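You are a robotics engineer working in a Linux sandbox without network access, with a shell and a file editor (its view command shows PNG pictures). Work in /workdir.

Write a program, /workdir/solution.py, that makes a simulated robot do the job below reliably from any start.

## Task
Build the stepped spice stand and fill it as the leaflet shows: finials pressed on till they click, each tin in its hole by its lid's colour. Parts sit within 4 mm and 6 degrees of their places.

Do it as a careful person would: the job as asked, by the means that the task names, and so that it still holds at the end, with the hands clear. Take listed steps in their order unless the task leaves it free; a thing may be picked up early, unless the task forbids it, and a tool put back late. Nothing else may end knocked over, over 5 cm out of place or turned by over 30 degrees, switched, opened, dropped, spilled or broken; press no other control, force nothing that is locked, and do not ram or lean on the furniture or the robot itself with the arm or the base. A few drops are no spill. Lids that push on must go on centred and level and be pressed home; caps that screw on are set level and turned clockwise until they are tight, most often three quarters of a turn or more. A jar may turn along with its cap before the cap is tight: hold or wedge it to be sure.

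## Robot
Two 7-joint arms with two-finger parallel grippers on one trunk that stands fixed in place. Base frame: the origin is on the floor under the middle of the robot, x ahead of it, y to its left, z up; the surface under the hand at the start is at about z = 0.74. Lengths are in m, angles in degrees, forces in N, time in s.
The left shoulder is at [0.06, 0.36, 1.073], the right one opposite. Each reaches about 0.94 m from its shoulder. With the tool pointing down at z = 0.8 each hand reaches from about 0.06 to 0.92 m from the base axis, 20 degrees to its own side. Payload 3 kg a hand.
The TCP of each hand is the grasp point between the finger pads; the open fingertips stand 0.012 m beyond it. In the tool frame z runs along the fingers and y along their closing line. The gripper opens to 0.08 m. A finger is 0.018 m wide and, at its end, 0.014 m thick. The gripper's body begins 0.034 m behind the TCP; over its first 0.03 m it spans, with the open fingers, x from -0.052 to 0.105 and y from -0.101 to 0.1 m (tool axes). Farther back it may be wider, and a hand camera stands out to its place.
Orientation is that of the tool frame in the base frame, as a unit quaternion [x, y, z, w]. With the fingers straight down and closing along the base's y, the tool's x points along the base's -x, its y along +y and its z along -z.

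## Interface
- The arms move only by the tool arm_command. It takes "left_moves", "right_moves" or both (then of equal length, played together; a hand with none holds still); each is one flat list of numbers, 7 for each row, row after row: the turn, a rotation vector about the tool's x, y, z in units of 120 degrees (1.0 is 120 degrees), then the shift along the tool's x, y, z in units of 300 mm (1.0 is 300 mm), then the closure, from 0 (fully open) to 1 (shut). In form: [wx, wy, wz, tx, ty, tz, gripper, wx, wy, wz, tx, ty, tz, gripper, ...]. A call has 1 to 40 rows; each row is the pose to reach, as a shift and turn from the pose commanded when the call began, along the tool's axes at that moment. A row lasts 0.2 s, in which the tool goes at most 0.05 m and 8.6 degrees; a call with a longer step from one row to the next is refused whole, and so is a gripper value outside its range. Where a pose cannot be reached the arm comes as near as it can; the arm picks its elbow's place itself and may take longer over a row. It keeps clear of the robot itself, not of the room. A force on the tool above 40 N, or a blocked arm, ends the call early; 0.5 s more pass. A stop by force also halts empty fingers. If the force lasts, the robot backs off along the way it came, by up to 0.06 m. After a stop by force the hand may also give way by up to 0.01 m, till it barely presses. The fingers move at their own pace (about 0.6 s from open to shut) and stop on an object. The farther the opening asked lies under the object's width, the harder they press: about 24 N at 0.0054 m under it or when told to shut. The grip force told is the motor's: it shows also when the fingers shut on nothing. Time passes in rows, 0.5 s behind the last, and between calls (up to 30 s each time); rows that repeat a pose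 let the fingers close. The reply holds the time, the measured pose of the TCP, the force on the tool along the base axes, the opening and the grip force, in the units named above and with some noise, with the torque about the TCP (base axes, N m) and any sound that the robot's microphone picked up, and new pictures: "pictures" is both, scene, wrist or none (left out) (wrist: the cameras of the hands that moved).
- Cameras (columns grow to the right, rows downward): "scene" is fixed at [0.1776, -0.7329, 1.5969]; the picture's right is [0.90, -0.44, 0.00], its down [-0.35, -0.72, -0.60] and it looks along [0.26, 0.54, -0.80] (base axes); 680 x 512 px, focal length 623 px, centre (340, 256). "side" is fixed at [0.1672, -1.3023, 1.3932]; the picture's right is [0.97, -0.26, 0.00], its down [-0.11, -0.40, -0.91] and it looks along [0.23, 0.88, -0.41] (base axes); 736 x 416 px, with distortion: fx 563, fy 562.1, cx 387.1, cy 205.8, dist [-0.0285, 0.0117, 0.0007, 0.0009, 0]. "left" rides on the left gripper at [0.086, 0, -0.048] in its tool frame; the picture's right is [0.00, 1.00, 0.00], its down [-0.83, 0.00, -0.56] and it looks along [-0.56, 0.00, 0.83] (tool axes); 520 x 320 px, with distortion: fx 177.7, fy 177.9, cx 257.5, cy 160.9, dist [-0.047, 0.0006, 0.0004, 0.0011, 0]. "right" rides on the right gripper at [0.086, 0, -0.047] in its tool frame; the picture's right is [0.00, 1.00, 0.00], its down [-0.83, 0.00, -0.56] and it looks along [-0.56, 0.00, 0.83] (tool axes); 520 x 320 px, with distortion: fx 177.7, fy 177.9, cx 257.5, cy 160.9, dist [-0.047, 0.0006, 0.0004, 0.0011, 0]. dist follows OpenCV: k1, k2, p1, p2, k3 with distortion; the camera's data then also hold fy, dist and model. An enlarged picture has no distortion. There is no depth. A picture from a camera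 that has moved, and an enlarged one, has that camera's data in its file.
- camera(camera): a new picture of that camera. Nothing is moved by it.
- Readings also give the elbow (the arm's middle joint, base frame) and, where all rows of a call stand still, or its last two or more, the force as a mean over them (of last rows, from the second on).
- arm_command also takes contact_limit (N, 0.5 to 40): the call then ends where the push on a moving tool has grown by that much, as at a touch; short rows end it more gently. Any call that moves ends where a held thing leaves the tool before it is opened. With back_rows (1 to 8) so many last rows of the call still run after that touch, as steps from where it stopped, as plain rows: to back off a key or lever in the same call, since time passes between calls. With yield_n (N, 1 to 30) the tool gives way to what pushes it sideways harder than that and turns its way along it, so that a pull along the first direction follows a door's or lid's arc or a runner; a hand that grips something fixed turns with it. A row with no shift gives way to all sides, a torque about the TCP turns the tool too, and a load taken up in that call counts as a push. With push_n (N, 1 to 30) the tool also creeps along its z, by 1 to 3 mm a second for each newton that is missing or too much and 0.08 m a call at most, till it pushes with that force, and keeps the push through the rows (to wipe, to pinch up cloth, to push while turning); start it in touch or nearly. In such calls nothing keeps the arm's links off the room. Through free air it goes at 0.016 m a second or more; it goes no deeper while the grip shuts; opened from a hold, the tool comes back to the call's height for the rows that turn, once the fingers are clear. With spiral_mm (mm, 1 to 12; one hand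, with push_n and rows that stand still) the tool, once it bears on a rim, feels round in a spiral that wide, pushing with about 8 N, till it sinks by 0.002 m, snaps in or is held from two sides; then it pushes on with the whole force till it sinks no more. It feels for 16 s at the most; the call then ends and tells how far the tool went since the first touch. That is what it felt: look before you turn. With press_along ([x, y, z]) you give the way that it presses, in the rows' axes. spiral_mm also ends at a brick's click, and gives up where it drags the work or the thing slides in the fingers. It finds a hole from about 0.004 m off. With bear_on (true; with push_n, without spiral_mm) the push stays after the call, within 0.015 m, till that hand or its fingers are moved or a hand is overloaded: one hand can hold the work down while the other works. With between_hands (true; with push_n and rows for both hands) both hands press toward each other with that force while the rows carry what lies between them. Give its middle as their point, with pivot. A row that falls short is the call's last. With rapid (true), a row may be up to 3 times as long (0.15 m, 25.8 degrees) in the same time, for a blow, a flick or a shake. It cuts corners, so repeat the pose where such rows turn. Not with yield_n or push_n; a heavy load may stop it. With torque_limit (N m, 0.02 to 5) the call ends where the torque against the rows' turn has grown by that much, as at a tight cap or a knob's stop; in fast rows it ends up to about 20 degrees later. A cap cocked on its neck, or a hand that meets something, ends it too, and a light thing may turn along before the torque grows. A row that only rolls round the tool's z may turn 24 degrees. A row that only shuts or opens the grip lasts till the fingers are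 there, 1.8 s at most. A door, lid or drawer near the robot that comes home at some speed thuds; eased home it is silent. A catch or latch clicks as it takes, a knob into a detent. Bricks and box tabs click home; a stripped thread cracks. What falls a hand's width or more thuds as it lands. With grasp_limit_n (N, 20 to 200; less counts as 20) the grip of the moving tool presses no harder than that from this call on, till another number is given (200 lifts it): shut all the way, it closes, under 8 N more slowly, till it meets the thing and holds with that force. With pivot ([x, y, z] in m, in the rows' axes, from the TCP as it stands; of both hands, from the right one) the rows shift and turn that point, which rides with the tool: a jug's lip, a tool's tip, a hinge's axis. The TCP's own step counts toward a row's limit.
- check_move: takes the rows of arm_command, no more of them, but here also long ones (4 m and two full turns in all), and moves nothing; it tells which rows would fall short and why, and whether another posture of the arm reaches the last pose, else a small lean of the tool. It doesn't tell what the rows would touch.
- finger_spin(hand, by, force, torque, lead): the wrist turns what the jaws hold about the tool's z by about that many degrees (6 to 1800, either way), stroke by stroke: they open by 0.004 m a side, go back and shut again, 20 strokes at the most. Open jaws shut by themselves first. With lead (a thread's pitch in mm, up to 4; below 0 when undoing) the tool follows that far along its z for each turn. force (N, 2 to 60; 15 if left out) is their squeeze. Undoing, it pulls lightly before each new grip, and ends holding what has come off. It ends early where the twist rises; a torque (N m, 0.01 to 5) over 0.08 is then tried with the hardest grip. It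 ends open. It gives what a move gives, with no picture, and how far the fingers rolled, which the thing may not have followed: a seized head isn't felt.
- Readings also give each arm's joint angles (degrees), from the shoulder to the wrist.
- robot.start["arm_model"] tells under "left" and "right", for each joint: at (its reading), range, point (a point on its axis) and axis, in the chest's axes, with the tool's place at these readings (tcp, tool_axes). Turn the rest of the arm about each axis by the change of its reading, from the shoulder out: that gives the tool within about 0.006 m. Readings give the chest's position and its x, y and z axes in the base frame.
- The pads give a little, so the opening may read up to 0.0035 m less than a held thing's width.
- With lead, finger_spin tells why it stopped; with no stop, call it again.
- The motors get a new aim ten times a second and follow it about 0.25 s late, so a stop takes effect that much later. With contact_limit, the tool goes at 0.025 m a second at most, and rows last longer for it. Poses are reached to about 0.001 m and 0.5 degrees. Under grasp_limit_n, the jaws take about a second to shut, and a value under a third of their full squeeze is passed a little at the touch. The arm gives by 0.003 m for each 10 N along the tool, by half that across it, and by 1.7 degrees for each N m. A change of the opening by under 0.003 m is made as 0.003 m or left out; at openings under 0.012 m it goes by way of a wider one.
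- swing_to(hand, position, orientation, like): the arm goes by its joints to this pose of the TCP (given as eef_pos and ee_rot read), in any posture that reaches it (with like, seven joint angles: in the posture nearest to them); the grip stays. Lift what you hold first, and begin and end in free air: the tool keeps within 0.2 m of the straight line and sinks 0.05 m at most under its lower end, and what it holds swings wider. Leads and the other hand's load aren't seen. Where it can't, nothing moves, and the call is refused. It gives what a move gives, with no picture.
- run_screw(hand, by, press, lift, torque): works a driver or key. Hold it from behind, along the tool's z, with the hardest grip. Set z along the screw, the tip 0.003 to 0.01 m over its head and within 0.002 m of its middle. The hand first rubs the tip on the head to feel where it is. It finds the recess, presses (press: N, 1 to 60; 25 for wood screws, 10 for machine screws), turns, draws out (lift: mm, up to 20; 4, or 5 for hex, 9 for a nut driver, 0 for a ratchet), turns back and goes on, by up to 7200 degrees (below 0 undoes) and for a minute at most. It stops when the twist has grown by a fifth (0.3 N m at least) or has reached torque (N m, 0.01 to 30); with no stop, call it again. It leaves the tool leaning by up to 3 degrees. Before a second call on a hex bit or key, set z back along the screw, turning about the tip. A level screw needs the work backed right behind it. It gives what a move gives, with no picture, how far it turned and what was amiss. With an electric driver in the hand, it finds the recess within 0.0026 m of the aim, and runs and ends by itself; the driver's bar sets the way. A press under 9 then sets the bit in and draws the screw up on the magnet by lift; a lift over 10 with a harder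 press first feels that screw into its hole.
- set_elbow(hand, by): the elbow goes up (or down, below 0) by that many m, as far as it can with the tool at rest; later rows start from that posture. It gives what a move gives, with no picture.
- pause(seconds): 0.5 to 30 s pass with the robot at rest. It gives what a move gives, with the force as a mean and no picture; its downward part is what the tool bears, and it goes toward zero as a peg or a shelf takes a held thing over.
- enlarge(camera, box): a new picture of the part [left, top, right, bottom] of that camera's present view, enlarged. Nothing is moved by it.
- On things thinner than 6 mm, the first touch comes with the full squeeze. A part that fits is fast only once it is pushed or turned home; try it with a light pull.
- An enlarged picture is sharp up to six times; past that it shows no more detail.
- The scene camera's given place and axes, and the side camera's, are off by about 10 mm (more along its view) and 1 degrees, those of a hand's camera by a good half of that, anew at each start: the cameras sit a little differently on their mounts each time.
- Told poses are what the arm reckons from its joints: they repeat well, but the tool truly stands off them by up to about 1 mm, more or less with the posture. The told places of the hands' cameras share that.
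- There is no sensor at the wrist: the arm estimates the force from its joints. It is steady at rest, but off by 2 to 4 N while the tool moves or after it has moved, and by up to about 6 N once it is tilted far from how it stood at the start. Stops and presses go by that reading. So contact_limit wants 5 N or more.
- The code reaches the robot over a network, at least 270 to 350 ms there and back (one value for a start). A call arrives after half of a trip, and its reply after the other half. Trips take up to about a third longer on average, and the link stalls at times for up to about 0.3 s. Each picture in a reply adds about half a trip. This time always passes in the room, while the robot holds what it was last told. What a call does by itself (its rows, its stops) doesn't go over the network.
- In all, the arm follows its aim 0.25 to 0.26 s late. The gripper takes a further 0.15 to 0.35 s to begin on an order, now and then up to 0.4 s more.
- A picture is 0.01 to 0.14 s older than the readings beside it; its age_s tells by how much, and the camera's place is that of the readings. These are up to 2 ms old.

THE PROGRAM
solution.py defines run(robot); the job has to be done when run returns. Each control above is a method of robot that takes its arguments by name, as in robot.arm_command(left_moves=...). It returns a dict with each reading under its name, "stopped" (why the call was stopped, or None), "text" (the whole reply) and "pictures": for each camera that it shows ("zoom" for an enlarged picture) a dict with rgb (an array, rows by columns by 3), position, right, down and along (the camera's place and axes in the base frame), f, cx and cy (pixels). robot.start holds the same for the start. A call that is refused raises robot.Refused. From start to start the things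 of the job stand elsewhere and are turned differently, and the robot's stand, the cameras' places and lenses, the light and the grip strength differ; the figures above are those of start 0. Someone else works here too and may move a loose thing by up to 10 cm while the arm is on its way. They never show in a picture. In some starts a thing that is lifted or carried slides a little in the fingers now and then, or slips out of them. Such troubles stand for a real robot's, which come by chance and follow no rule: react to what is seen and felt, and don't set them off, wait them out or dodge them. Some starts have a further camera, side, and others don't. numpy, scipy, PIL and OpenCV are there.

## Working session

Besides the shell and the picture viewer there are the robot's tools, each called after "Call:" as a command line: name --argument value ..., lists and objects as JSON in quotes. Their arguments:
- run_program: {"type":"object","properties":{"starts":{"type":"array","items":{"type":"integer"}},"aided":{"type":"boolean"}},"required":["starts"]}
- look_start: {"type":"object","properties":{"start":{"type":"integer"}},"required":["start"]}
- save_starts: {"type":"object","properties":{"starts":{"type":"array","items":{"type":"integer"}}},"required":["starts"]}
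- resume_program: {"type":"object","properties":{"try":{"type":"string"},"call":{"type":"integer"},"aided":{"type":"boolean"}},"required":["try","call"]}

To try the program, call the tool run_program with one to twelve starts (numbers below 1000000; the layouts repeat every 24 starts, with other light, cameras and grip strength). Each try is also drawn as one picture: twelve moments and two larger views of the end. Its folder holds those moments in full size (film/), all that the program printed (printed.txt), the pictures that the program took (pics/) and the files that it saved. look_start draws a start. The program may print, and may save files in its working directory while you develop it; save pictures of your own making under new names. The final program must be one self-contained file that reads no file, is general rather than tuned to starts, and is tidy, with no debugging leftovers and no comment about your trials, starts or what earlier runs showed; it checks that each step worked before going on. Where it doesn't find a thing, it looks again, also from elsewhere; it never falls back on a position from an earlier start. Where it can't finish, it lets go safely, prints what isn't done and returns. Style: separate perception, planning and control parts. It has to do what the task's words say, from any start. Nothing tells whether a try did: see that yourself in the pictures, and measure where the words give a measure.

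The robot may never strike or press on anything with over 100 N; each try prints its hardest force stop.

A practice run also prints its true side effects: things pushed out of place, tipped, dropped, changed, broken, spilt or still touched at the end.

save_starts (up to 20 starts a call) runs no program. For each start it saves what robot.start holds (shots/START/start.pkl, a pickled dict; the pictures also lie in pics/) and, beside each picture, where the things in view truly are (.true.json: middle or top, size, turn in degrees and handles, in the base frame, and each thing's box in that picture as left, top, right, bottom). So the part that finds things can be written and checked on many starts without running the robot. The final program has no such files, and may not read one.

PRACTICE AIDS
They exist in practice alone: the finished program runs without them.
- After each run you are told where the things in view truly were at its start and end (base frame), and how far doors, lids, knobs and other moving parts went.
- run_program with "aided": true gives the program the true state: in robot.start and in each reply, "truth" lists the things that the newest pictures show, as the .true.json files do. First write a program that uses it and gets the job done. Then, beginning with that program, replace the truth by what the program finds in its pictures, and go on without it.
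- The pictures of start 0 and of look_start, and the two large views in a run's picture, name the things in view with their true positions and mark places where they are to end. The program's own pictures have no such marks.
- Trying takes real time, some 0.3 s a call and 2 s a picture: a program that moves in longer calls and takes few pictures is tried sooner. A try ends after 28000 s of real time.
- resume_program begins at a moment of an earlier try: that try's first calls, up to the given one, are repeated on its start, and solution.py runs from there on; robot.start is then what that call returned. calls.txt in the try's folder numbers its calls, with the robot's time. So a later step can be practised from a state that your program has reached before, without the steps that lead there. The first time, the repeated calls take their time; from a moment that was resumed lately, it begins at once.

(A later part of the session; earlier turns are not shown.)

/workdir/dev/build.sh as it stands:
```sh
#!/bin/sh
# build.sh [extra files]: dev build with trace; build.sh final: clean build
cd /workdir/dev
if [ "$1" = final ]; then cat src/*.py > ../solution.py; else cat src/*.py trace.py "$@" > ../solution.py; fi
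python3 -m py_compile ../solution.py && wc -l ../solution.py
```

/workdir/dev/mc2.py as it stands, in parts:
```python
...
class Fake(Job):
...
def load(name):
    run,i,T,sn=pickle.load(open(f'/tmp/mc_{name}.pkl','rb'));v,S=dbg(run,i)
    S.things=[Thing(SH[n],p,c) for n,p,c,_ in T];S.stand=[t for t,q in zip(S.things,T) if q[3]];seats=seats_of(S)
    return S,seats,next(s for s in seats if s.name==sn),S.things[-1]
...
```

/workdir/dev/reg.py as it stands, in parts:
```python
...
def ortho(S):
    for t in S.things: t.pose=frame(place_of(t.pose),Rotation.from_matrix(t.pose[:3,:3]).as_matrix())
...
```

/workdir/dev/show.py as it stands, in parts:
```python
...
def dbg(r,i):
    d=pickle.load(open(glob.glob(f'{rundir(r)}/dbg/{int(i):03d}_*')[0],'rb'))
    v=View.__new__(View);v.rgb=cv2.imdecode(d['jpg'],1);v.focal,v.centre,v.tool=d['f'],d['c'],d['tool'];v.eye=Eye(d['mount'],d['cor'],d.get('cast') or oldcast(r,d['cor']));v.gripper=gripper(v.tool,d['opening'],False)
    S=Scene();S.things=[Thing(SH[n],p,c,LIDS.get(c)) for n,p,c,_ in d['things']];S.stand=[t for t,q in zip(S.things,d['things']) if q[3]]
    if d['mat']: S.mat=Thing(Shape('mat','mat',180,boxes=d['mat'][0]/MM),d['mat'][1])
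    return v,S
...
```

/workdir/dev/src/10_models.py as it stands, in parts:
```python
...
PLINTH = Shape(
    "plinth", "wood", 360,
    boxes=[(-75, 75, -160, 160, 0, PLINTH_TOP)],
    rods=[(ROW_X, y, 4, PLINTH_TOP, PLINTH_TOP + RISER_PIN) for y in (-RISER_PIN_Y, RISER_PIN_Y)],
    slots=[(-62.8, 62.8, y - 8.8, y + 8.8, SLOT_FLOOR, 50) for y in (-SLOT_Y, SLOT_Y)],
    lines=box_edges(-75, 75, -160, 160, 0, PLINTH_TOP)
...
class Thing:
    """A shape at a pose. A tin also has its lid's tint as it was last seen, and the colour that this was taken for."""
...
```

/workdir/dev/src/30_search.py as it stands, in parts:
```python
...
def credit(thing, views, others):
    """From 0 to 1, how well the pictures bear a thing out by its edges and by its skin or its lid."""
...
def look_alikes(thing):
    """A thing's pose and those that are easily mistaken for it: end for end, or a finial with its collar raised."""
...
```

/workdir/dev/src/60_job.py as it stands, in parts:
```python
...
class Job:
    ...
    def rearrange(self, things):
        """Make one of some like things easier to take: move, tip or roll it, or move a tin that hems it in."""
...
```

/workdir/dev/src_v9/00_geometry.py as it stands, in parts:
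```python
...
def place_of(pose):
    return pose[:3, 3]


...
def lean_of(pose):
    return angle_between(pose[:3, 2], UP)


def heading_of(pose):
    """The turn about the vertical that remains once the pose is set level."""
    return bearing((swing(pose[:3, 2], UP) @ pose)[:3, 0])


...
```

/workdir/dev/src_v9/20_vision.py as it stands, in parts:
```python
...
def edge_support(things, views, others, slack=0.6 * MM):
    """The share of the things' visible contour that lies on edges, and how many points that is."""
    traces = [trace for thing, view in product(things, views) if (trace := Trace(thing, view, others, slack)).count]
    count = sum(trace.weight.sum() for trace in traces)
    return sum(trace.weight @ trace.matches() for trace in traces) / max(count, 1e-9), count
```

```bash
cd /workdir/dev; cat > /tmp/x.py <<'E'
from mc2 import *
import cProfile,pstats
S,seats,seat,t=load('finial_1_1');j=Fake(S,seats)
pr=cProfile.Profile();pr.enable()
try: j.rearrange([t])
except StopIteration: pass
pr.disable();print(j.log)
pstats.Stats(pr).sort_stats('cumtime').print_stats(22)
E
./py /tmp/x.py | cut -c1-130 | grep -v "^$" | head -32
```

```text
['teal tin:0:139']
         16034102 function calls (16002231 primitive calls) in 48.479 seconds
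   Ordered by: cumulative time
   List reduced from 230 to 22 due to restriction <22>
   ncalls  tottime  percall  cumtime  percall filename:lineno(function)
        1    0.000    0.000   48.494   48.494 /workdir/dev/src/60_job.py:359(rearrange)
    13347    0.088    0.000   41.931    0.003 /workdir/dev/src/40_planning.py:236(cost)
        2    0.000    0.000   39.757   19.878 /workdir/dev/src/40_planning.py:352(detour)
     2590    0.299    0.000   39.702    0.015 /workdir/dev/src/40_planning.py:292(best_stance)
30272/4554    0.020    0.000   38.421    0.008 {built-in method builtins.any}
        4    0.002    0.001   35.907    8.977 /workdir/dev/src/40_planning.py:358(handy)
     2159    0.010    0.000   35.281    0.016 /workdir/dev/src/40_planning.py:329(take)
     2338    0.006    0.000   34.823    0.015 /workdir/dev/src/40_planning.py:359(<genexpr>)
    32321    0.467    0.000   30.062    0.001 /workdir/dev/src/10_models.py:109(distance)
   335921    3.800    0.000   28.295    0.000 /workdir/dev/src/10_models.py:114(from_box)
        1    0.000    0.000   26.816   26.816 /workdir/dev/src/60_job.py:376(clearing)
13726/7635    0.025    0.000   25.462    0.003 {built-in method builtins.min}
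   340731    2.369    0.000   24.772    0.000 /workdir/dev/src/10_models.py:111(outside)
        5    0.000    0.000   22.845    4.569 /workdir/dev/src/60_job.py:340(best_plan)
    85/68    0.000    0.000   22.813    0.335 /workdir/dev/src/40_planning.py:314(cheapest)
   132/89    0.001    0.000   22.812    0.256 /workdir/dev/src/40_planning.py:315(<genexpr>)
  1480918   22.593    0.000   22.593    0.000 {method 'reduce' of 'numpy.ufunc' objects}
    13029    3.073    0.000   22.487    0.002 /workdir/dev/src/40_planning.py:217(from_things)
     2185    0.029    0.000   14.665    0.007 /workdir/dev/src/40_planning.py:214(in_the_way)
    19285    0.044    0.000   14.626    0.001 /workdir/dev/src/10_models.py:236(distance)
   353931    0.158    0.000   14.291    0.000 {method 'max' of 'numpy.ndarray' objects}
        1    0.000    0.000   14.156   14.156 /workdir/dev/src/60_job.py:364(<lambda>)
```

```bash
cd /workdir/dev; ./build.sh final; python3 lint.py; ./build.sh
```

```text
2196 ../solution.py
long [] trailing []
['        support, parts = max(trials, key=lambda trial: trial[0])']
2266 ../solution.py
```

Call:
run_program --starts '[119,120,121,122,123,124,125,126,127,128,129,130]'

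```text
start 119: the program ran to its end; ended at 680 s after 363 calls; force stops 0; side effects: none; picture: runs/078_start119/film.png
truly, at the start (base frame, m): rack plinth middle [0.375, -0.198, 0.769], turned -88.0 degrees; stepped side middle [0.373, -0.398, 0.799], turned -88.0 degrees; stepped side middle [0.375, -0.448, 0.799], turned -88.0 degrees; riser block middle [0.463, -0.525, 0.769], turned 2.0 degrees; holed rail middle [0.508, -0.193, 0.756], turned -88.0 degrees; holed rail middle [0.594, -0.189, 0.756], turned -88.0 degrees; basil tin middle [0.518, 0.021, 0.792], turned -103.0 degrees; caraway tin middle [0.353, 0.137, 0.78], turned 113.0 degrees; chilli tin middle [0.448, 0.085, 0.792], turned -69.0 degrees; fennel tin middle [0.604, 0.025, 0.792], turned 64.0 degrees; juniper tin middle [0.312, 0.08, 0.792], turned -86.0 degrees; mace tin middle [0.45, 0.018, 0.792], turned -69.0 degrees; mustard tin middle [0.604, 0.189, 0.758], turned -178.0 degrees; nigella tin middle [0.314, 0.013, 0.792], turned -86.0 degrees; sesame tin middle [0.516, 0.088, 0.792], turned -69.0 degrees; sumac tin middle [0.382, 0.016, 0.792], turned -103.0 degrees
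truly, at the end (base frame, m): rack plinth middle [0.377, -0.198, 0.769], turned -88.0 degrees; stepped side middle [0.373, -0.06, 0.807], turned -88.0 degrees; stepped side middle [0.383, -0.334, 0.807], turned -88.0 degrees; riser block middle [0.408, -0.196, 0.789], turned 92.0 degrees; holed rail middle [0.409, -0.196, 0.841], turned 92.0 degrees; holed rail middle [0.347, -0.198, 0.806], turned -88.0 degrees; basil tin middle [0.406, -0.094, 0.847], turned -85.0 degrees; caraway tin middle [0.408, -0.145, 0.847], turned 85.0 degrees; chilli tin middle [0.41, -0.195, 0.847], turned -67.0 degrees; fennel tin middle [0.412, -0.247, 0.847], turned 51.0 degrees; juniper tin middle [0.414, -0.297, 0.847], turned -128.0 degrees; mace tin middle [0.343, -0.096, 0.812], turned -157.0 degrees; mustard tin middle [0.346, -0.147, 0.812], turned -14.0 degrees; nigella tin middle [0.348, -0.197, 0.812], turned -113.0 degrees; sesame tin middle [0.35, -0.249, 0.812], turned -127.0 degrees; sumac tin middle [0.352, -0.3, 0.812], turned -145.0 degrees
the stand is built and filled
seated 19 t 679.4 cpu 64

start 120: the program ran to its end; ended at 659 s after 361 calls; force stops 0; side effects: none; picture: runs/078_start120/film.png
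truly, at the start (base frame, m): rack plinth middle [0.407, -0.065, 0.769], turned -92.0 degrees; stepped side middle [0.392, -0.265, 0.799], turned -92.0 degrees; stepped side middle [0.391, -0.315, 0.799], turned -92.0 degrees; riser block middle [0.448, -0.472, 0.768], turned -71.0 degrees; holed rail middle [0.54, -0.069, 0.756], turned -92.0 degrees; holed rail middle [0.643, -0.068, 0.756], turned -99.0 degrees; basil tin middle [0.564, 0.144, 0.792], turned -107.0 degrees; caraway tin middle [0.43, 0.214, 0.792], turned -90.0 degrees; chilli tin middle [0.499, 0.225, 0.792], turned -1.0 degrees; fennel tin middle [0.663, 0.122, 0.792], turned -6.0 degrees; juniper tin middle [0.362, 0.216, 0.792], turned -90.0 degrees; mace tin middle [0.496, 0.146, 0.792], turned -73.0 degrees; mustard tin middle [0.651, 0.238, 0.792], turned -158.0 degrees; nigella tin middle [0.33, 0.156, 0.792], turned -135.0 degrees; sesame tin middle [0.566, 0.211, 0.792], turned -73.0 degrees; sumac tin middle [0.388, 0.147, 0.792], turned 82.0 degrees
truly, at the end (base frame, m): rack plinth middle [0.408, -0.065, 0.769], turned -91.0 degrees; stepped side middle [0.405, -0.202, 0.807], turned -92.0 degrees; stepped side middle [0.412, 0.072, 0.807], turned -91.0 degrees; riser block middle [0.439, -0.065, 0.789], turned -91.0 degrees; holed rail middle [0.378, -0.064, 0.806], turned 89.0 degrees; holed rail middle [0.44, -0.066, 0.841], turned -91.0 degrees; basil tin middle [0.444, 0.036, 0.847], turned -63.0 degrees; caraway tin middle [0.442, -0.015, 0.847], turned -136.0 degrees; chilli tin middle [0.441, -0.065, 0.847], turned -48.0 degrees; fennel tin middle [0.439, -0.116, 0.847], turned -52.0 degrees; juniper tin middle [0.437, -0.167, 0.847], turned -121.0 degrees; mace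 tin middle [0.379, 0.038, 0.812], turned -40.0 degrees; mustard tin middle [0.379, -0.013, 0.812], turned -160.0 degrees; nigella tin middle [0.379, -0.064, 0.812], turned 149.0 degrees; sesame tin middle [0.377, -0.114, 0.812], turned -88.0 degrees; sumac tin middle [0.376, -0.165, 0.812], turned 36.0 degrees
left side: the stepped side slipped out of the fingers
white tin: the white tin slipped out of the fingers
the stand is built and filled
seated 19 t 658.5 cpu 70

start 121: the program ran to its end; ended at 660 s after 352 calls; force stops 0; side effects: none; picture: runs/078_start121/film.png
truly, at the start (base frame, m): rack plinth middle [0.456, -0.049, 0.769], turned -91.0 degrees; stepped side middle [0.442, -0.249, 0.799], turned -91.0 degrees; stepped side middle [0.441, -0.299, 0.799], turned -91.0 degrees; riser block middle [0.503, -0.449, 0.768], turned -152.0 degrees; holed rail middle [0.589, -0.052, 0.756], turned -91.0 degrees; holed rail middle [0.675, -0.054, 0.756], turned -91.0 degrees; basil tin middle [0.611, 0.161, 0.792], turned -106.0 degrees; caraway tin middle [0.454, 0.247, 0.792], turned -56.0 degrees; chilli tin middle [0.533, 0.255, 0.792], turned -87.0 degrees; fennel tin middle [0.703, 0.15, 0.792], turned 94.0 degrees; juniper tin middle [0.371, 0.261, 0.792], turned -168.0 degrees; mace tin middle [0.537, 0.19, 0.792], turned -21.0 degrees; mustard tin middle [0.7, 0.26, 0.792], turned 25.0 degrees; nigella tin middle [0.413, 0.15, 0.792], turned 90.0 degrees; sesame tin middle [0.613, 0.254, 0.792], turned 132.0 degrees; sumac tin middle [0.475, 0.164, 0.792], turned -106.0 degrees
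truly, at the end (base frame, m): rack plinth middle [0.455, -0.047, 0.769], turned -91.0 degrees; stepped side middle [0.459, 0.09, 0.807], turned -91.0 degrees; stepped side middle [0.453, -0.185, 0.807], turned -91.0 degrees; riser block middle [0.487, -0.047, 0.789], turned -91.0 degrees; holed rail middle [0.425, -0.046, 0.806], turned 89.0 degrees; holed rail middle [0.488, -0.048, 0.841], turned -91.0 degrees; basil tin middle [0.491, 0.054, 0.847], turned -107.0 degrees; caraway tin middle [0.49, 0.003, 0.847], turned -71.0 degrees; chilli tin middle [0.487, -0.047, 0.847], turned -118.0 degrees; fennel tin middle [0.487, -0.099, 0.847], turned 62.0 degrees; juniper tin middle [0.485, -0.149, 0.847], turned 161.0 degrees; mace tin middle [0.428, 0.056, 0.812], turned 38.0 degrees; mustard tin middle [0.427, 0.005, 0.812], turned 24.0 degrees; nigella tin middle [0.427, -0.046, 0.812], turned 59.0 degrees; sesame tin middle [0.425, -0.097, 0.812], turned 39.0 degrees; sumac tin middle [0.424, -0.148, 0.812], turned -167.0 degrees
the stand is built and filled
seated 19 t 659.4 cpu 64

start 122: the program ran to its end; ended at 691 s after 364 calls; force stops 0; side effects: none; picture: runs/078_start122/film.png
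truly, at the start (base frame, m): rack plinth middle [0.361, -0.088, 0.769], turned -87.0 degrees; stepped side middle [0.36, -0.288, 0.799], turned -87.0 degrees; stepped side middle [0.363, -0.338, 0.799], turned -87.0 degrees; riser block middle [0.399, -0.49, 0.767], turned 155.0 degrees; holed rail middle [0.494, -0.082, 0.756], turned -87.0 degrees; holed rail middle [0.58, -0.078, 0.756], turned -87.0 degrees; basil tin middle [0.501, 0.119, 0.792], turned -143.0 degrees; caraway tin middle [0.342, 0.292, 0.758], turned -179.0 degrees; chilli tin middle [0.432, 0.195, 0.792], turned -68.0 degrees; fennel tin middle [0.58, 0.108, 0.792], turned -153.0 degrees; juniper tin middle [0.268, 0.209, 0.792], turned 87.0 degrees; mace tin middle [0.435, 0.129, 0.792], turned -68.0 degrees; mustard tin middle [0.561, 0.232, 0.792], turned 1.0 degrees; nigella tin middle [0.299, 0.122, 0.792], turned -85.0 degrees; sesame tin middle [0.499, 0.199, 0.792], turned -68.0 degrees; sumac tin middle [0.358, 0.134, 0.792], turned -98.0 degrees
truly, at the end (base frame, m): rack plinth middle [0.362, -0.088, 0.769], turned -87.0 degrees; stepped side middle [0.356, 0.048, 0.807], turned -87.0 degrees; stepped side middle [0.367, -0.226, 0.807], turned -87.0 degrees; riser block middle [0.393, -0.086, 0.789], turned -87.0 degrees; holed rail middle [0.393, -0.088, 0.841], turned 92.0 degrees; holed rail middle [0.331, -0.09, 0.806], turned -88.0 degrees; basil tin middle [0.389, 0.013, 0.847], turned 159.0 degrees; caraway tin middle [0.392, -0.037, 0.847], turned -159.0 degrees; chilli tin middle [0.395, -0.088, 0.847], turned -127.0 degrees; fennel tin middle [0.397, -0.138, 0.847], turned 179.0 degrees; juniper tin middle [0.398, -0.191, 0.847], turned 44.0 degrees; mace tin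 middle [0.327, 0.012, 0.812], turned -156.0 degrees; mustard tin middle [0.329, -0.038, 0.812], turned 18.0 degrees; nigella tin middle [0.332, -0.09, 0.812], turned -173.0 degrees; sesame tin middle [0.334, -0.141, 0.812], turned -126.0 degrees; sumac tin middle [0.336, -0.192, 0.812], turned -140.0 degrees
the stand is built and filled
seated 19 t 690.7 cpu 61

start 123: the program ran to its end; ended at 651 s after 356 calls; force stops 0; side effects: none; picture: runs/078_start123/film.png
truly, at the start (base frame, m): rack plinth middle [0.408, -0.043, 0.769], turned -90.0 degrees; stepped side middle [0.399, -0.243, 0.799], turned -90.0 degrees; stepped side middle [0.4, -0.293, 0.799], turned -90.0 degrees; riser block middle [0.57, -0.391, 0.769], turned -6.0 degrees; holed rail middle [0.541, -0.042, 0.756], turned -90.0 degrees; holed rail middle [0.627, -0.041, 0.756], turned -90.0 degrees; basil tin middle [0.564, 0.154, 0.792], turned -136.0 degrees; caraway tin middle [0.421, 0.237, 0.792], turned -88.0 degrees; chilli tin middle [0.49, 0.341, 0.758], turned -178.0 degrees; fennel tin middle [0.625, 0.172, 0.792], turned -105.0 degrees; juniper tin middle [0.327, 0.291, 0.78], turned 39.0 degrees; mace tin middle [0.489, 0.171, 0.792], turned -71.0 degrees; mustard tin middle [0.625, 0.239, 0.792], turned -105.0 degrees; nigella tin middle [0.332, 0.21, 0.792], turned -160.0 degrees; sesame tin middle [0.557, 0.239, 0.792], turned -71.0 degrees; sumac tin middle [0.403, 0.167, 0.792], turned -139.0 degrees
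truly, at the end (base frame, m): rack plinth middle [0.408, -0.043, 0.769], turned -90.0 degrees; stepped side middle [0.41, -0.18, 0.807], turned -90.0 degrees; stepped side middle [0.408, 0.094, 0.807], turned -90.0 degrees; riser block middle [0.44, -0.043, 0.789], turned 91.0 degrees; holed rail middle [0.379, -0.043, 0.806], turned 90.0 degrees; holed rail middle [0.44, -0.043, 0.841], turned -89.0 degrees; basil tin middle [0.438, 0.06, 0.847], turned -87.0 degrees; caraway tin middle [0.441, 0.008, 0.847], turned -102.0 degrees; chilli tin middle [0.44, -0.043, 0.847], turned -62.0 degrees; fennel tin middle [0.441, -0.093, 0.847], turned -134.0 degrees; juniper tin middle [0.442, -0.145, 0.847], turned 10.0 degrees; mace tin middle [0.378, 0.059, 0.812], turned -25.0 degrees; mustard tin middle [0.378, 0.008, 0.812], turned -90.0 degrees; nigella tin middle [0.379, -0.042, 0.812], turned 141.0 degrees; sesame tin middle [0.38, -0.093, 0.812], turned -145.0 degrees; sumac tin middle [0.38, -0.143, 0.812], turned 161.0 degrees
the stand is built and filled
seated 19 t 651.3 cpu 88

start 124: the program ran to its end; ended at 712 s after 381 calls; force stops 0; side effects: none; picture: runs/078_start124/film.png
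truly, at the start (base frame, m): rack plinth middle [0.452, 0.024, 0.769], turned -90.0 degrees; stepped side middle [0.443, -0.176, 0.799], turned -90.0 degrees; stepped side middle [0.444, -0.226, 0.799], turned -90.0 degrees; riser block middle [0.497, -0.379, 0.768], turned -87.0 degrees; holed rail middle [0.585, 0.025, 0.756], turned -90.0 degrees; holed rail middle [0.701, 0.0, 0.756], turned 100.0 degrees; basil tin middle [0.601, 0.238, 0.792], turned -105.0 degrees; caraway tin middle [0.465, 0.304, 0.792], turned -88.0 degrees; chilli tin middle [0.533, 0.305, 0.792], turned -71.0 degrees; fennel tin middle [0.669, 0.239, 0.792], turned -105.0 degrees; juniper tin middle [0.386, 0.323, 0.792], turned -179.0 degrees; mace tin middle [0.533, 0.238, 0.792], turned -71.0 degrees; mustard tin middle [0.702, 0.321, 0.792], turned 163.0 degrees; nigella tin middle [0.38, 0.266, 0.792], turned -13.0 degrees; sesame tin middle [0.601, 0.305, 0.792], turned -71.0 degrees; sumac tin middle [0.465, 0.237, 0.792], turned -105.0 degrees
truly, at the end (base frame, m): rack plinth middle [0.452, 0.024, 0.769], turned -89.0 degrees; stepped side middle [0.45, 0.161, 0.807], turned -89.0 degrees; stepped side middle [0.455, -0.112, 0.807], turned -89.0 degrees; riser block middle [0.483, 0.024, 0.789], turned -89.0 degrees; holed rail middle [0.422, 0.024, 0.806], turned -89.0 degrees; holed rail middle [0.484, 0.025, 0.841], turned 91.0 degrees; basil tin middle [0.482, 0.127, 0.847], turned -134.0 degrees; caraway tin middle [0.482, 0.076, 0.847], turned -116.0 degrees; chilli tin middle [0.484, 0.027, 0.847], turned -26.0 degrees; fennel tin middle [0.486, -0.025, 0.847], turned -149.0 degrees; juniper tin middle [0.487, -0.076, 0.847], turned 153.0 degrees; mace tin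 middle [0.42, 0.125, 0.812], turned -39.0 degrees; mustard tin middle [0.42, 0.075, 0.812], turned 164.0 degrees; nigella tin middle [0.423, 0.024, 0.812], turned -88.0 degrees; sesame tin middle [0.424, -0.027, 0.812], turned 165.0 degrees; sumac tin middle [0.424, -0.078, 0.812], turned -88.0 degrees
red tin: the red tin slipped out of the fingers
white tin: the white tin slipped out of the fingers
the stand is built and filled
seated 19 t 712.2 cpu 70

start 125: the program ran to its end; ended at 820 s after 432 calls; force stops 0; side effects: none; picture: runs/078_start125/film.png
truly, at the start (base frame, m): rack plinth middle [0.459, -0.086, 0.769], turned -92.0 degrees; stepped side middle [0.442, -0.285, 0.799], turned -92.0 degrees; stepped side middle [0.441, -0.335, 0.799], turned -92.0 degrees; riser block middle [0.537, -0.458, 0.769], turned 158.0 degrees; holed rail middle [0.591, -0.09, 0.756], turned -92.0 degrees; holed rail middle [0.677, -0.092, 0.756], turned -92.0 degrees; basil tin middle [0.616, 0.123, 0.792], turned -107.0 degrees; caraway tin middle [0.471, 0.287, 0.758], turned 53.0 degrees; chilli tin middle [0.554, 0.291, 0.758], turned 179.0 degrees; fennel tin middle [0.684, 0.121, 0.792], turned -107.0 degrees; juniper tin middle [0.39, 0.203, 0.792], turned 132.0 degrees; mace tin middle [0.542, 0.112, 0.792], turned -133.0 degrees; mustard tin middle [0.684, 0.197, 0.792], turned 55.0 degrees; nigella tin middle [0.372, 0.133, 0.792], turned 160.0 degrees; sesame tin middle [0.618, 0.19, 0.792], turned -73.0 degrees; sumac tin middle [0.461, 0.12, 0.792], turned -12.0 degrees
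truly, at the end (base frame, m): rack plinth middle [0.46, -0.086, 0.769], turned -92.0 degrees; stepped side middle [0.463, 0.051, 0.807], turned 89.0 degrees; stepped side middle [0.456, -0.224, 0.807], turned 88.0 degrees; riser block middle [0.429, -0.086, 0.789], turned -91.0 degrees; holed rail middle [0.491, -0.087, 0.806], turned -92.0 degrees; holed rail middle [0.429, -0.086, 0.841], turned -91.0 degrees; basil tin middle [0.427, -0.188, 0.847], turned -93.0 degrees; caraway tin middle [0.428, -0.137, 0.847], turned -136.0 degrees; chilli tin middle [0.429, -0.087, 0.847], turned -64.0 degrees; fennel tin middle [0.431, -0.034, 0.847], turned -139.0 degrees; juniper tin middle [0.432, 0.017, 0.847], turned 116.0 degrees; mace tin middle [0.489, -0.189, 0.812], turned 121.0 degrees; mustard tin middle [0.491, -0.137, 0.812], turned -22.0 degrees; nigella tin middle [0.491, -0.086, 0.812], turned -172.0 degrees; sesame tin middle [0.493, -0.035, 0.812], turned -149.0 degrees; sumac tin middle [0.495, 0.015, 0.812], turned -74.0 degrees
left side: the left side doesn't go into its place
red tin: the red tin isn't where it was
the stand is built and filled
seated 19 t 819.6 cpu 93

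start 126: the program ran to its end; ended at 754 s after 397 calls; force stops 0; side effects: none; picture: runs/078_start126/film.png
truly, at the start (base frame, m): rack plinth middle [0.354, -0.156, 0.769], turned -91.0 degrees; stepped side middle [0.34, -0.356, 0.799], turned -91.0 degrees; stepped side middle [0.339, -0.406, 0.799], turned -91.0 degrees; riser block middle [0.524, -0.519, 0.769], turned 5.0 degrees; holed rail middle [0.487, -0.158, 0.756], turned -91.0 degrees; holed rail middle [0.573, -0.16, 0.756], turned -91.0 degrees; basil tin middle [0.509, 0.054, 0.792], turned -106.0 degrees; caraway tin middle [0.369, 0.144, 0.792], turned 152.0 degrees; chilli tin middle [0.432, 0.151, 0.792], turned -81.0 degrees; fennel tin middle [0.583, 0.09, 0.792], turned 170.0 degrees; juniper tin middle [0.271, 0.155, 0.792], turned 110.0 degrees; mace tin middle [0.441, 0.056, 0.792], turned -72.0 degrees; mustard tin middle [0.615, 0.207, 0.758], turned 1.0 degrees; nigella tin middle [0.305, 0.058, 0.792], turned -89.0 degrees; sesame tin middle [0.538, 0.152, 0.792], turned -26.0 degrees; sumac tin middle [0.382, 0.059, 0.792], turned 107.0 degrees
truly, at the end (base frame, m): rack plinth middle [0.352, -0.16, 0.769], turned -92.0 degrees; stepped side middle [0.349, -0.297, 0.807], turned -92.0 degrees; stepped side middle [0.357, -0.023, 0.807], turned -92.0 degrees; riser block middle [0.383, -0.162, 0.789], turned 88.0 degrees; holed rail middle [0.384, -0.162, 0.841], turned 89.0 degrees; holed rail middle [0.322, -0.16, 0.806], turned -92.0 degrees; basil tin middle [0.387, -0.061, 0.847], turned -63.0 degrees; caraway tin middle [0.386, -0.112, 0.847], turned 104.0 degrees; chilli tin middle [0.384, -0.163, 0.847], turned -99.0 degrees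; fennel tin middle [0.381, -0.214, 0.847], turned 169.0 degrees; juniper tin middle [0.382, -0.265, 0.847], turned 63.0 degrees; mace tin middle [0.324, -0.057, 0.812], turned 166.0 degrees; mustard tin middle [0.324, -0.109, 0.812], turned -161.0 degrees; nigella tin middle [0.323, -0.16, 0.812], turned -135.0 degrees; sesame tin middle [0.321, -0.211, 0.812], turned -87.0 degrees; sumac tin middle [0.32, -0.262, 0.812], turned 75.0 degrees
back left finial: the finial isn't where it was
the stand is built and filled
seated 19 t 753.9 cpu 80

start 127: the program ran to its end; ended at 813 s after 424 calls; force stops 0; side effects: none; picture: runs/078_start127/film.png
truly, at the start (base frame, m): rack plinth middle [0.421, -0.104, 0.769], turned -87.0 degrees; stepped side middle [0.423, -0.304, 0.799], turned -87.0 degrees; stepped side middle [0.425, -0.354, 0.799], turned -87.0 degrees; riser block middle [0.539, -0.482, 0.769], turned -32.0 degrees; holed rail middle [0.554, -0.096, 0.756], turned -87.0 degrees; holed rail middle [0.64, -0.091, 0.756], turned -87.0 degrees; basil tin middle [0.596, 0.092, 0.792], turned 178.0 degrees; caraway tin middle [0.428, 0.2, 0.792], turned -12.0 degrees; chilli tin middle [0.488, 0.181, 0.792], turned -68.0 degrees; fennel tin middle [0.65, 0.104, 0.792], turned -80.0 degrees; juniper tin middle [0.32, 0.273, 0.758], turned -177.0 degrees; mace tin middle [0.492, 0.114, 0.792], turned -68.0 degrees; mustard tin middle [0.655, 0.175, 0.792], turned 148.0 degrees; nigella tin middle [0.356, 0.106, 0.792], turned -85.0 degrees; sesame tin middle [0.554, 0.213, 0.792], turned 168.0 degrees; sumac tin middle [0.424, 0.11, 0.792], turned -102.0 degrees
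truly, at the end (base frame, m): rack plinth middle [0.423, -0.104, 0.769], turned -87.0 degrees; stepped side middle [0.415, 0.033, 0.807], turned -87.0 degrees; stepped side middle [0.43, -0.24, 0.807], turned -87.0 degrees; riser block middle [0.454, -0.102, 0.789], turned 93.0 degrees; holed rail middle [0.454, -0.102, 0.841], turned -87.0 degrees; holed rail middle [0.392, -0.105, 0.806], turned -87.0 degrees; basil tin middle [0.449, 0.002, 0.847], turned -150.0 degrees; caraway tin middle [0.453, -0.051, 0.847], turned -53.0 degrees; chilli tin middle [0.455, -0.101, 0.847], turned -79.0 degrees; fennel tin middle [0.457, -0.152, 0.847], turned -116.0 degrees; juniper tin middle [0.46, -0.203, 0.847], turned -18.0 degrees; mace tin middle [0.386, -0.004, 0.812], turned -5.0 degrees; mustard tin middle [0.39, -0.054, 0.812], turned 76.0 degrees; nigella tin middle [0.393, -0.105, 0.812], turned -142.0 degrees; sesame tin middle [0.396, -0.155, 0.812], turned 96.0 degrees; sumac tin middle [0.398, -0.206, 0.812], turned -142.0 degrees
left side: the stepped side slipped out of the fingers
back rail: the holed rail slipped out of the fingers
back rail: the holed rail slipped out of the fingers
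teal tin: the teal tin slipped out of the fingers
the stand is built and filled
seated 19 t 812.7 cpu 144

start 128: the program ran to its end; ended at 632 s after 346 calls; force stops 0; side effects: none; picture: runs/078_start128/film.png
truly, at the start (base frame, m): rack plinth middle [0.426, -0.09, 0.769], turned -88.0 degrees; stepped side middle [0.421, -0.291, 0.799], turned -88.0 degrees; stepped side middle [0.423, -0.341, 0.799], turned -88.0 degrees; riser block middle [0.506, -0.495, 0.767], turned -24.0 degrees; holed rail middle [0.559, -0.087, 0.756], turned -88.0 degrees; holed rail middle [0.645, -0.084, 0.756], turned -88.0 degrees; basil tin middle [0.57, 0.127, 0.792], turned -103.0 degrees; caraway tin middle [0.433, 0.19, 0.792], turned -86.0 degrees; chilli tin middle [0.489, 0.212, 0.792], turned -33.0 degrees; fennel tin middle [0.638, 0.129, 0.792], turned -103.0 degrees; juniper tin middle [0.35, 0.222, 0.792], turned -159.0 degrees; mace tin middle [0.502, 0.125, 0.792], turned -69.0 degrees; mustard tin middle [0.637, 0.196, 0.792], turned -103.0 degrees; nigella tin middle [0.367, 0.121, 0.792], turned -86.0 degrees; sesame tin middle [0.579, 0.214, 0.792], turned -82.0 degrees; sumac tin middle [0.435, 0.123, 0.792], turned -103.0 degrees
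truly, at the end (base frame, m): rack plinth middle [0.426, -0.09, 0.769], turned -88.0 degrees; stepped side middle [0.423, 0.046, 0.807], turned -88.0 degrees; stepped side middle [0.431, -0.228, 0.807], turned -88.0 degrees; riser block middle [0.458, -0.09, 0.789], turned 92.0 degrees; holed rail middle [0.458, -0.091, 0.841], turned 92.0 degrees; holed rail middle [0.396, -0.091, 0.806], turned -88.0 degrees; basil tin middle [0.456, 0.011, 0.847], turned -72.0 degrees; caraway tin middle [0.457, -0.041, 0.847], turned -55.0 degrees; chilli tin middle [0.459, -0.092, 0.847], turned -46.0 degrees; fennel tin middle [0.46, -0.143, 0.847], turned -116.0 degrees; juniper tin middle [0.462, -0.193, 0.847], turned 158.0 degrees; mace tin middle [0.393, 0.011, 0.812], turned -158.0 degrees; mustard tin middle [0.395, -0.04, 0.812], turned -87.0 degrees; nigella tin middle [0.397, -0.091, 0.812], turned -144.0 degrees; sesame tin middle [0.398, -0.142, 0.812], turned -65.0 degrees; sumac tin middle [0.4, -0.193, 0.812], turned -162.0 degrees
the stand is built and filled
seated 19 t 631.8 cpu 60

start 129: the program ran to its end; ended at 825 s after 433 calls; force stops 0; side effects: none; picture: runs/078_start129/film.png
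truly, at the start (base frame, m): rack plinth middle [0.433, -0.044, 0.769], turned -91.0 degrees; stepped side middle [0.42, -0.244, 0.799], turned -91.0 degrees; stepped side middle [0.419, -0.294, 0.799], turned -91.0 degrees; riser block middle [0.433, -0.451, 0.764], turned 180.0 degrees; holed rail middle [0.566, -0.046, 0.756], turned -91.0 degrees; holed rail middle [0.652, -0.048, 0.756], turned -91.0 degrees; basil tin middle [0.588, 0.166, 0.792], turned -106.0 degrees; caraway tin middle [0.453, 0.236, 0.792], turned -89.0 degrees; chilli tin middle [0.521, 0.234, 0.792], turned -72.0 degrees; fennel tin middle [0.656, 0.165, 0.792], turned -106.0 degrees; juniper tin middle [0.368, 0.253, 0.792], turned -6.0 degrees; mace tin middle [0.52, 0.167, 0.792], turned -72.0 degrees; mustard tin middle [0.683, 0.232, 0.792], turned 153.0 degrees; nigella tin middle [0.384, 0.17, 0.792], turned -89.0 degrees; sesame tin middle [0.589, 0.233, 0.792], turned -72.0 degrees; sumac tin middle [0.452, 0.169, 0.792], turned -106.0 degrees
truly, at the end (base frame, m): rack plinth middle [0.433, -0.045, 0.769], turned -90.0 degrees; stepped side middle [0.433, -0.183, 0.807], turned -90.0 degrees; stepped side middle [0.433, 0.092, 0.807], turned -90.0 degrees; riser block middle [0.464, -0.046, 0.789], turned -90.0 degrees; holed rail middle [0.403, -0.045, 0.806], turned 90.0 degrees; holed rail middle [0.465, -0.046, 0.841], turned 90.0 degrees; basil tin middle [0.465, 0.056, 0.847], turned -61.0 degrees; caraway tin middle [0.465, 0.004, 0.847], turned -134.0 degrees; chilli tin middle [0.465, -0.046, 0.847], turned -102.0 degrees; fennel tin middle [0.465, -0.097, 0.847], turned -152.0 degrees; juniper tin middle [0.465, -0.147, 0.847], turned -54.0 degrees; mace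 tin middle [0.402, 0.057, 0.812], turned -27.0 degrees; mustard tin middle [0.403, 0.007, 0.812], turned 155.0 degrees; nigella tin middle [0.404, -0.044, 0.812], turned -149.0 degrees; sesame tin middle [0.403, -0.096, 0.812], turned -92.0 degrees; sumac tin middle [0.403, -0.147, 0.812], turned -167.0 degrees
back rail: the holed rail isn't where it was
red tin: the red tin slipped out of the fingers
blue tin: the blue tin slipped out of the fingers
yellow tin: the yellow tin slipped out of the fingers
white tin: the white tin slipped out of the fingers
the stand is built and filled
seated 19 t 825.2 cpu 102

start 130: the program ran to its end; ended at 634 s after 342 calls; force stops 0; side effects: none; picture: runs/078_start130/film.png
truly, at the start (base frame, m): rack plinth middle [0.542, -0.116, 0.769], turned -91.0 degrees; stepped side middle [0.53, -0.316, 0.799], turned -91.0 degrees; stepped side middle [0.529, -0.366, 0.799], turned -91.0 degrees; riser block middle [0.724, -0.479, 0.769], turned 9.0 degrees; holed rail middle [0.675, -0.118, 0.756], turned -91.0 degrees; holed rail middle [0.761, -0.119, 0.756], turned -91.0 degrees; basil tin middle [0.696, 0.095, 0.792], turned -106.0 degrees; caraway tin middle [0.561, 0.163, 0.792], turned -89.0 degrees; chilli tin middle [0.629, 0.163, 0.792], turned -72.0 degrees; fennel tin middle [0.764, 0.094, 0.792], turned -106.0 degrees; juniper tin middle [0.481, 0.185, 0.792], turned -126.0 degrees; mace tin middle [0.628, 0.096, 0.792], turned -72.0 degrees; mustard tin middle [0.789, 0.182, 0.792], turned 53.0 degrees; nigella tin middle [0.492, 0.097, 0.792], turned -89.0 degrees; sesame tin middle [0.697, 0.162, 0.792], turned -72.0 degrees; sumac tin middle [0.56, 0.096, 0.792], turned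 -106.0 degrees
truly, at the end (base frame, m): rack plinth middle [0.543, -0.116, 0.769], turned -90.0 degrees; stepped side middle [0.543, -0.253, 0.807], turned -90.0 degrees; stepped side middle [0.544, 0.02, 0.807], turned -91.0 degrees; riser block middle [0.575, -0.117, 0.789], turned 90.0 degrees; holed rail middle [0.575, -0.117, 0.841], turned 90.0 degrees; holed rail middle [0.513, -0.115, 0.806], turned -90.0 degrees; basil tin middle [0.576, -0.014, 0.847], turned -136.0 degrees; caraway tin middle [0.575, -0.066, 0.847], turned -134.0 degrees; chilli tin middle [0.575, -0.116, 0.847], turned -118.0 degrees; fennel tin middle [0.575, -0.168, 0.847], turned -136.0 degrees; juniper tin middle [0.576, -0.219, 0.847], turned -156.0 degrees; mace tin middle [0.514, -0.015, 0.812], turned -162.0 degrees; mustard tin middle [0.513, -0.065, 0.812], turned 67.0 degrees; nigella tin middle [0.514, -0.114, 0.812], turned -149.0 degrees; sesame tin middle [0.513, -0.166, 0.812], turned -132.0 degrees; sumac tin middle [0.512, -0.216, 0.812], turned -167.0 degrees
the stand is built and filled
seated 19 t 633.7 cpu 68
```

```bash
cd /workdir/dev; grep -v "    arm" ../runs/078_start125/trace.txt | head -22 | cut -c1-210; cat > /tmp/x.py <<'E'
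from reg import *
r='078_start125'
for f in sorted(glob.glob(f'/workdir/runs/{r}/dbg/*'))[:45]:
    i=int(os.path.basename(f)[:3]);v,S=dbg(r,i);print(i,os.path.basename(f)[4:8],round(heading_of(S.stand[0].pose)),end='; ')
ids=sorted(int(p.split('/')[-1][:3]) for p in glob.glob(f'/workdir/runs/{r}/dbg/*survey*'));V=[dbg(r,i)[0] for i in ids];S=dbg(r,ids[0])[1];ortho(S);print()
for W in (V[:9],V[-8:]):
    for pose in look_alikes(S.stand[0]):
        t=Thing(PLINTH,pose);print(round(heading_of(pose)),credit(t,W,[]),edge_support([t],W,[]),edge_support([t],W,[S.stand[0]]))
E
./py /tmp/x.py
```

```text
  66.2 c38 SURVEY {} [ 1.03 -2.35  9.4   0.47 -0.26 -0.34  0.01 -0.03] [-3.29  2.7   1.1  -0.27 -0.37 -0.11 -0.02  0.02] cpu 51
 100.0 c41 TAKE stepped side right 3.8 [12.  0. 66.] at [ 441.93 -335.2   800.47] lean 0 -2 178
 109.1 c45 TOOK stepped side moved [-0.3   0.06  0.03  0.14 -0.11  0.08] cr 0.77  #20
 117.2 c48 sight left side slid [ 0.27  0.06  0.29  0.16 -0.03  0.16] stand [-0.42  1.28 -0.02 -0.2 ] goal [ 0.05  1.29 -0.05 -0.2 ] off [-2.09 -0.44 36.88 -0.2   0.06 -0.17] cr 0.75 0.73 #21
 119.4 c50 sight left side slid [ 0.05  0.03 -0.03 -0.08  0.05 -0.12] stand [-0.17  0.15 -0.08  0.03] goal [-0.23  0.15 -0.12  0.03] off [-1.92  1.1  17.25 -0.1   0.11 -0.07] cr 0.78 0.66 #22
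 127.8 c53 FELT left side [-0.84 -0.79 11.45  0.19  0.61 -0.11] -> [ 1.4  -0.93  5.19 -0.16  1.18  0.12]
 130.9 c56 sight left side slid [ 0.06 -0.03 -0.42 -0.16  4.31  0.11] stand [-0.27 -0.15  0.11  0.08] goal [-0.45 -0.15  0.08  0.08] off [-4.33 -0.07 38.27 -0.15  5.48  0.05] cr 0.77 0.74 #23
 133.0 c58 sight left side slid [-0.02 -0.03  0.01 -0.15  0.12 -0.09] stand [-0.3   0.08 -0.16 -0.02] goal [-0.24  0.08 -0.14 -0.02] off [-2.01  0.87 17.11 -0.06  0.32  0.23] cr 0.75 0.72 #24
 141.5 c61 FELT left side [-1.56 -0.31 12.09  0.1   0.44  0.15] -> [ 2.25 -0.82  5.66  0.1   1.59 -0.3 ]
 144.8 c64 sight left side slid [-0.03  0.01  0.06  0.13  4.2   0.04] stand [0.27 0.07 0.19 0.09] goal [0.06 0.07 0.16 0.09] off [-3.87 -0.6  37.23 -0.18  5.74 -0.33] cr 0.74 0.75 #25
 146.9 c66 sight left side slid [ 0.04  0.04 -0.18  0.01 -0.07 -0.03] stand [ 0.03 -0.06  0.2   0.09] goal [-0.2  -0.06  0.24  0.09] off [-2.04  0.71 17.49 -0.1   0.04  0.08] cr 0.72 0.71 #26
 154.7 c69 FELT left side [-0.27  0.05 12.14  0.01  0.11  0.05] -> [ 1.05 -0.39  5.58  0.43  3.11 -0.03]
 157.9 c71 TROUBLE insert the left side doesn't go into its place
 166.6 c76 SETDOWN
 179.3 c83 INSPECT [ 0.45 -0.22] gone [] new [] missing {} #28
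 179.3 c85 TAKE stepped side right 2.3 [12.  0. 66.] at [ 454.   -202.8   820.64] lean 0 -2 -2
 188.8 c89 TOOK stepped side moved [-0.04  0.67 -0.87  0.64  0.03  0.25] cr 0.55  #31
 190.5 c91 sight left side slid [ 0.67 -0.01  0.36 -0.12  0.03 -0.18] stand [ 0.12  0.3   0.09 -0.09] goal [ 0.33  0.3   0.19 -0.09] off [-0.11 -0.63 36.09 -0.17 -0.07  0.2 ] cr 0.74 0.67 #32
 192.6 c93 sight left side slid [-0.03  0.04  0.02 -0.13 -0.   -0.01] stand [-0.06 -0.2  -0.23  0.08] goal [-0.25 -0.21 -0.14  0.08] off [-0.11 -0.29 16.94 -0.33 -0.06  0.16] cr 0.76 0.71 #33
 195.9 c94 INSERTED left side [-0.38 -0.    0.28  0.11  0.17  0.11]
 199.6 c97 SEATED left side True [-0.56  0.31 -0.26  0.15 -0.12 -0.04] 0.63 #34 cpu 53
 199.6 c99 TAKE stepped side right 2.3 [12.  0. 66.] at [ 443.52 -285.23  800.26] lean 0 -2 178
1 surv 178; 2 surv 178; 3 surv 178; 4 surv 178; 5 surv 178; 6 surv 178; 7 surv 178; 8 surv 178; 9 surv 178; 10 surv 178; 11 surv 178; 12 surv 178; 13 surv 178; 14 surv 178; 15 surv 178; 16 surv 178; 17 surv 178; 18 surv 178; 19 surv 178; 20 take 178; 21 sigh 178; 22 sigh 178; 23 sigh 178; 24 sigh 178; 25 sigh 178; 26 sigh 178; 27 trou 178; 28 insp 178; 29 insp 178; 30 insp 178; 31 take 178; 32 sigh 178; 33 sigh 178; 34 seat 178; 35 take 178; 36 sigh 179; 37 sigh 179; 38 seat 178; 39 take 178; 40 take 178; 41 sigh 178; 42 sigh 178; 43 sigh 178; 44 sigh 178; 45 seat 178; 
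178 0.8054606529548506 (np.float64(0.8054606529548506), np.float64(2326.544362210595)) (np.float64(0.8679902028875064), np.float64(2150.320427337162))
-2 0.8936910546245389 (np.float64(0.8936910546245389), np.float64(2327.296076902054)) (np.float64(0.8643271365687367), np.float64(1712.2244456328388))
178 0.8667281257540707 (np.float64(0.8667281257540707), np.float64(2047.7467955105637)) (np.float64(0.9300898929118749), np.float64(1900.3479997252282))
-2 0.7903181103769799 (np.float64(0.7903181103769799), np.float64(2046.9164328308837)) (np.float64(0.7803063982310834), np.float64(1326.193097797652))
```

```bash
cd /workdir/dev; python3 show.py 078_start125 2 4 12 14; cat > /tmp/x.py <<'E'
from reg import *
r='078_start125'
ids=sorted(int(p.split('/')[-1][:3]) for p in glob.glob(f'/workdir/runs/{r}/dbg/*survey*'));V=[dbg(r,i)[0] for i in ids];S=dbg(r,ids[0])[1];ortho(S)
print(place_of(S.stand[0].pose),lean_of(S.stand[0].pose))
for i,v in zip(ids,V): print(i,[round(credit(Thing(PLINTH,p),[v],[]),2) for p in look_alikes(S.stand[0])],end='; ')
E
./py /tmp/x.py
```

```text
[ 0.459 -0.085  0.752] 0.2519170045279586
1 [np.float64(0.88), np.float64(0.91)]; 2 [np.float64(0.73), np.float64(0.92)]; 3 [np.float64(0.88), np.float64(0.94)]; 4 [np.float64(0.75), np.float64(0.82)]; 5 [np.float64(0.77), np.float64(0.91)]; 6 [np.float64(0.83), np.float64(0.91)]; 7 [np.float64(0.99), np.float64(0.99)]; 8 [np.float64(0.74), np.float64(0.8)]; 9 [np.float64(0.9), np.float64(0.89)]; 10 [0.0, 0.0]; 11 [0.0, 0.0]; 12 [np.float64(0.88), np.float64(0.56)]; 13 [np.float64(0.89), np.float64(0.93)]; 14 [np.float64(0.86), np.float64(0.91)]; 15 [np.float64(0.87), np.float64(0.56)]; 16 [np.float64(0.85), np.float64(0.92)]; 17 [np.float64(0.99), np.float64(0.99)]; 18 [np.float64(0.81), np.float64(0.87)];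 19 [np.float64(0.85), np.float64(0.85)]; 
```

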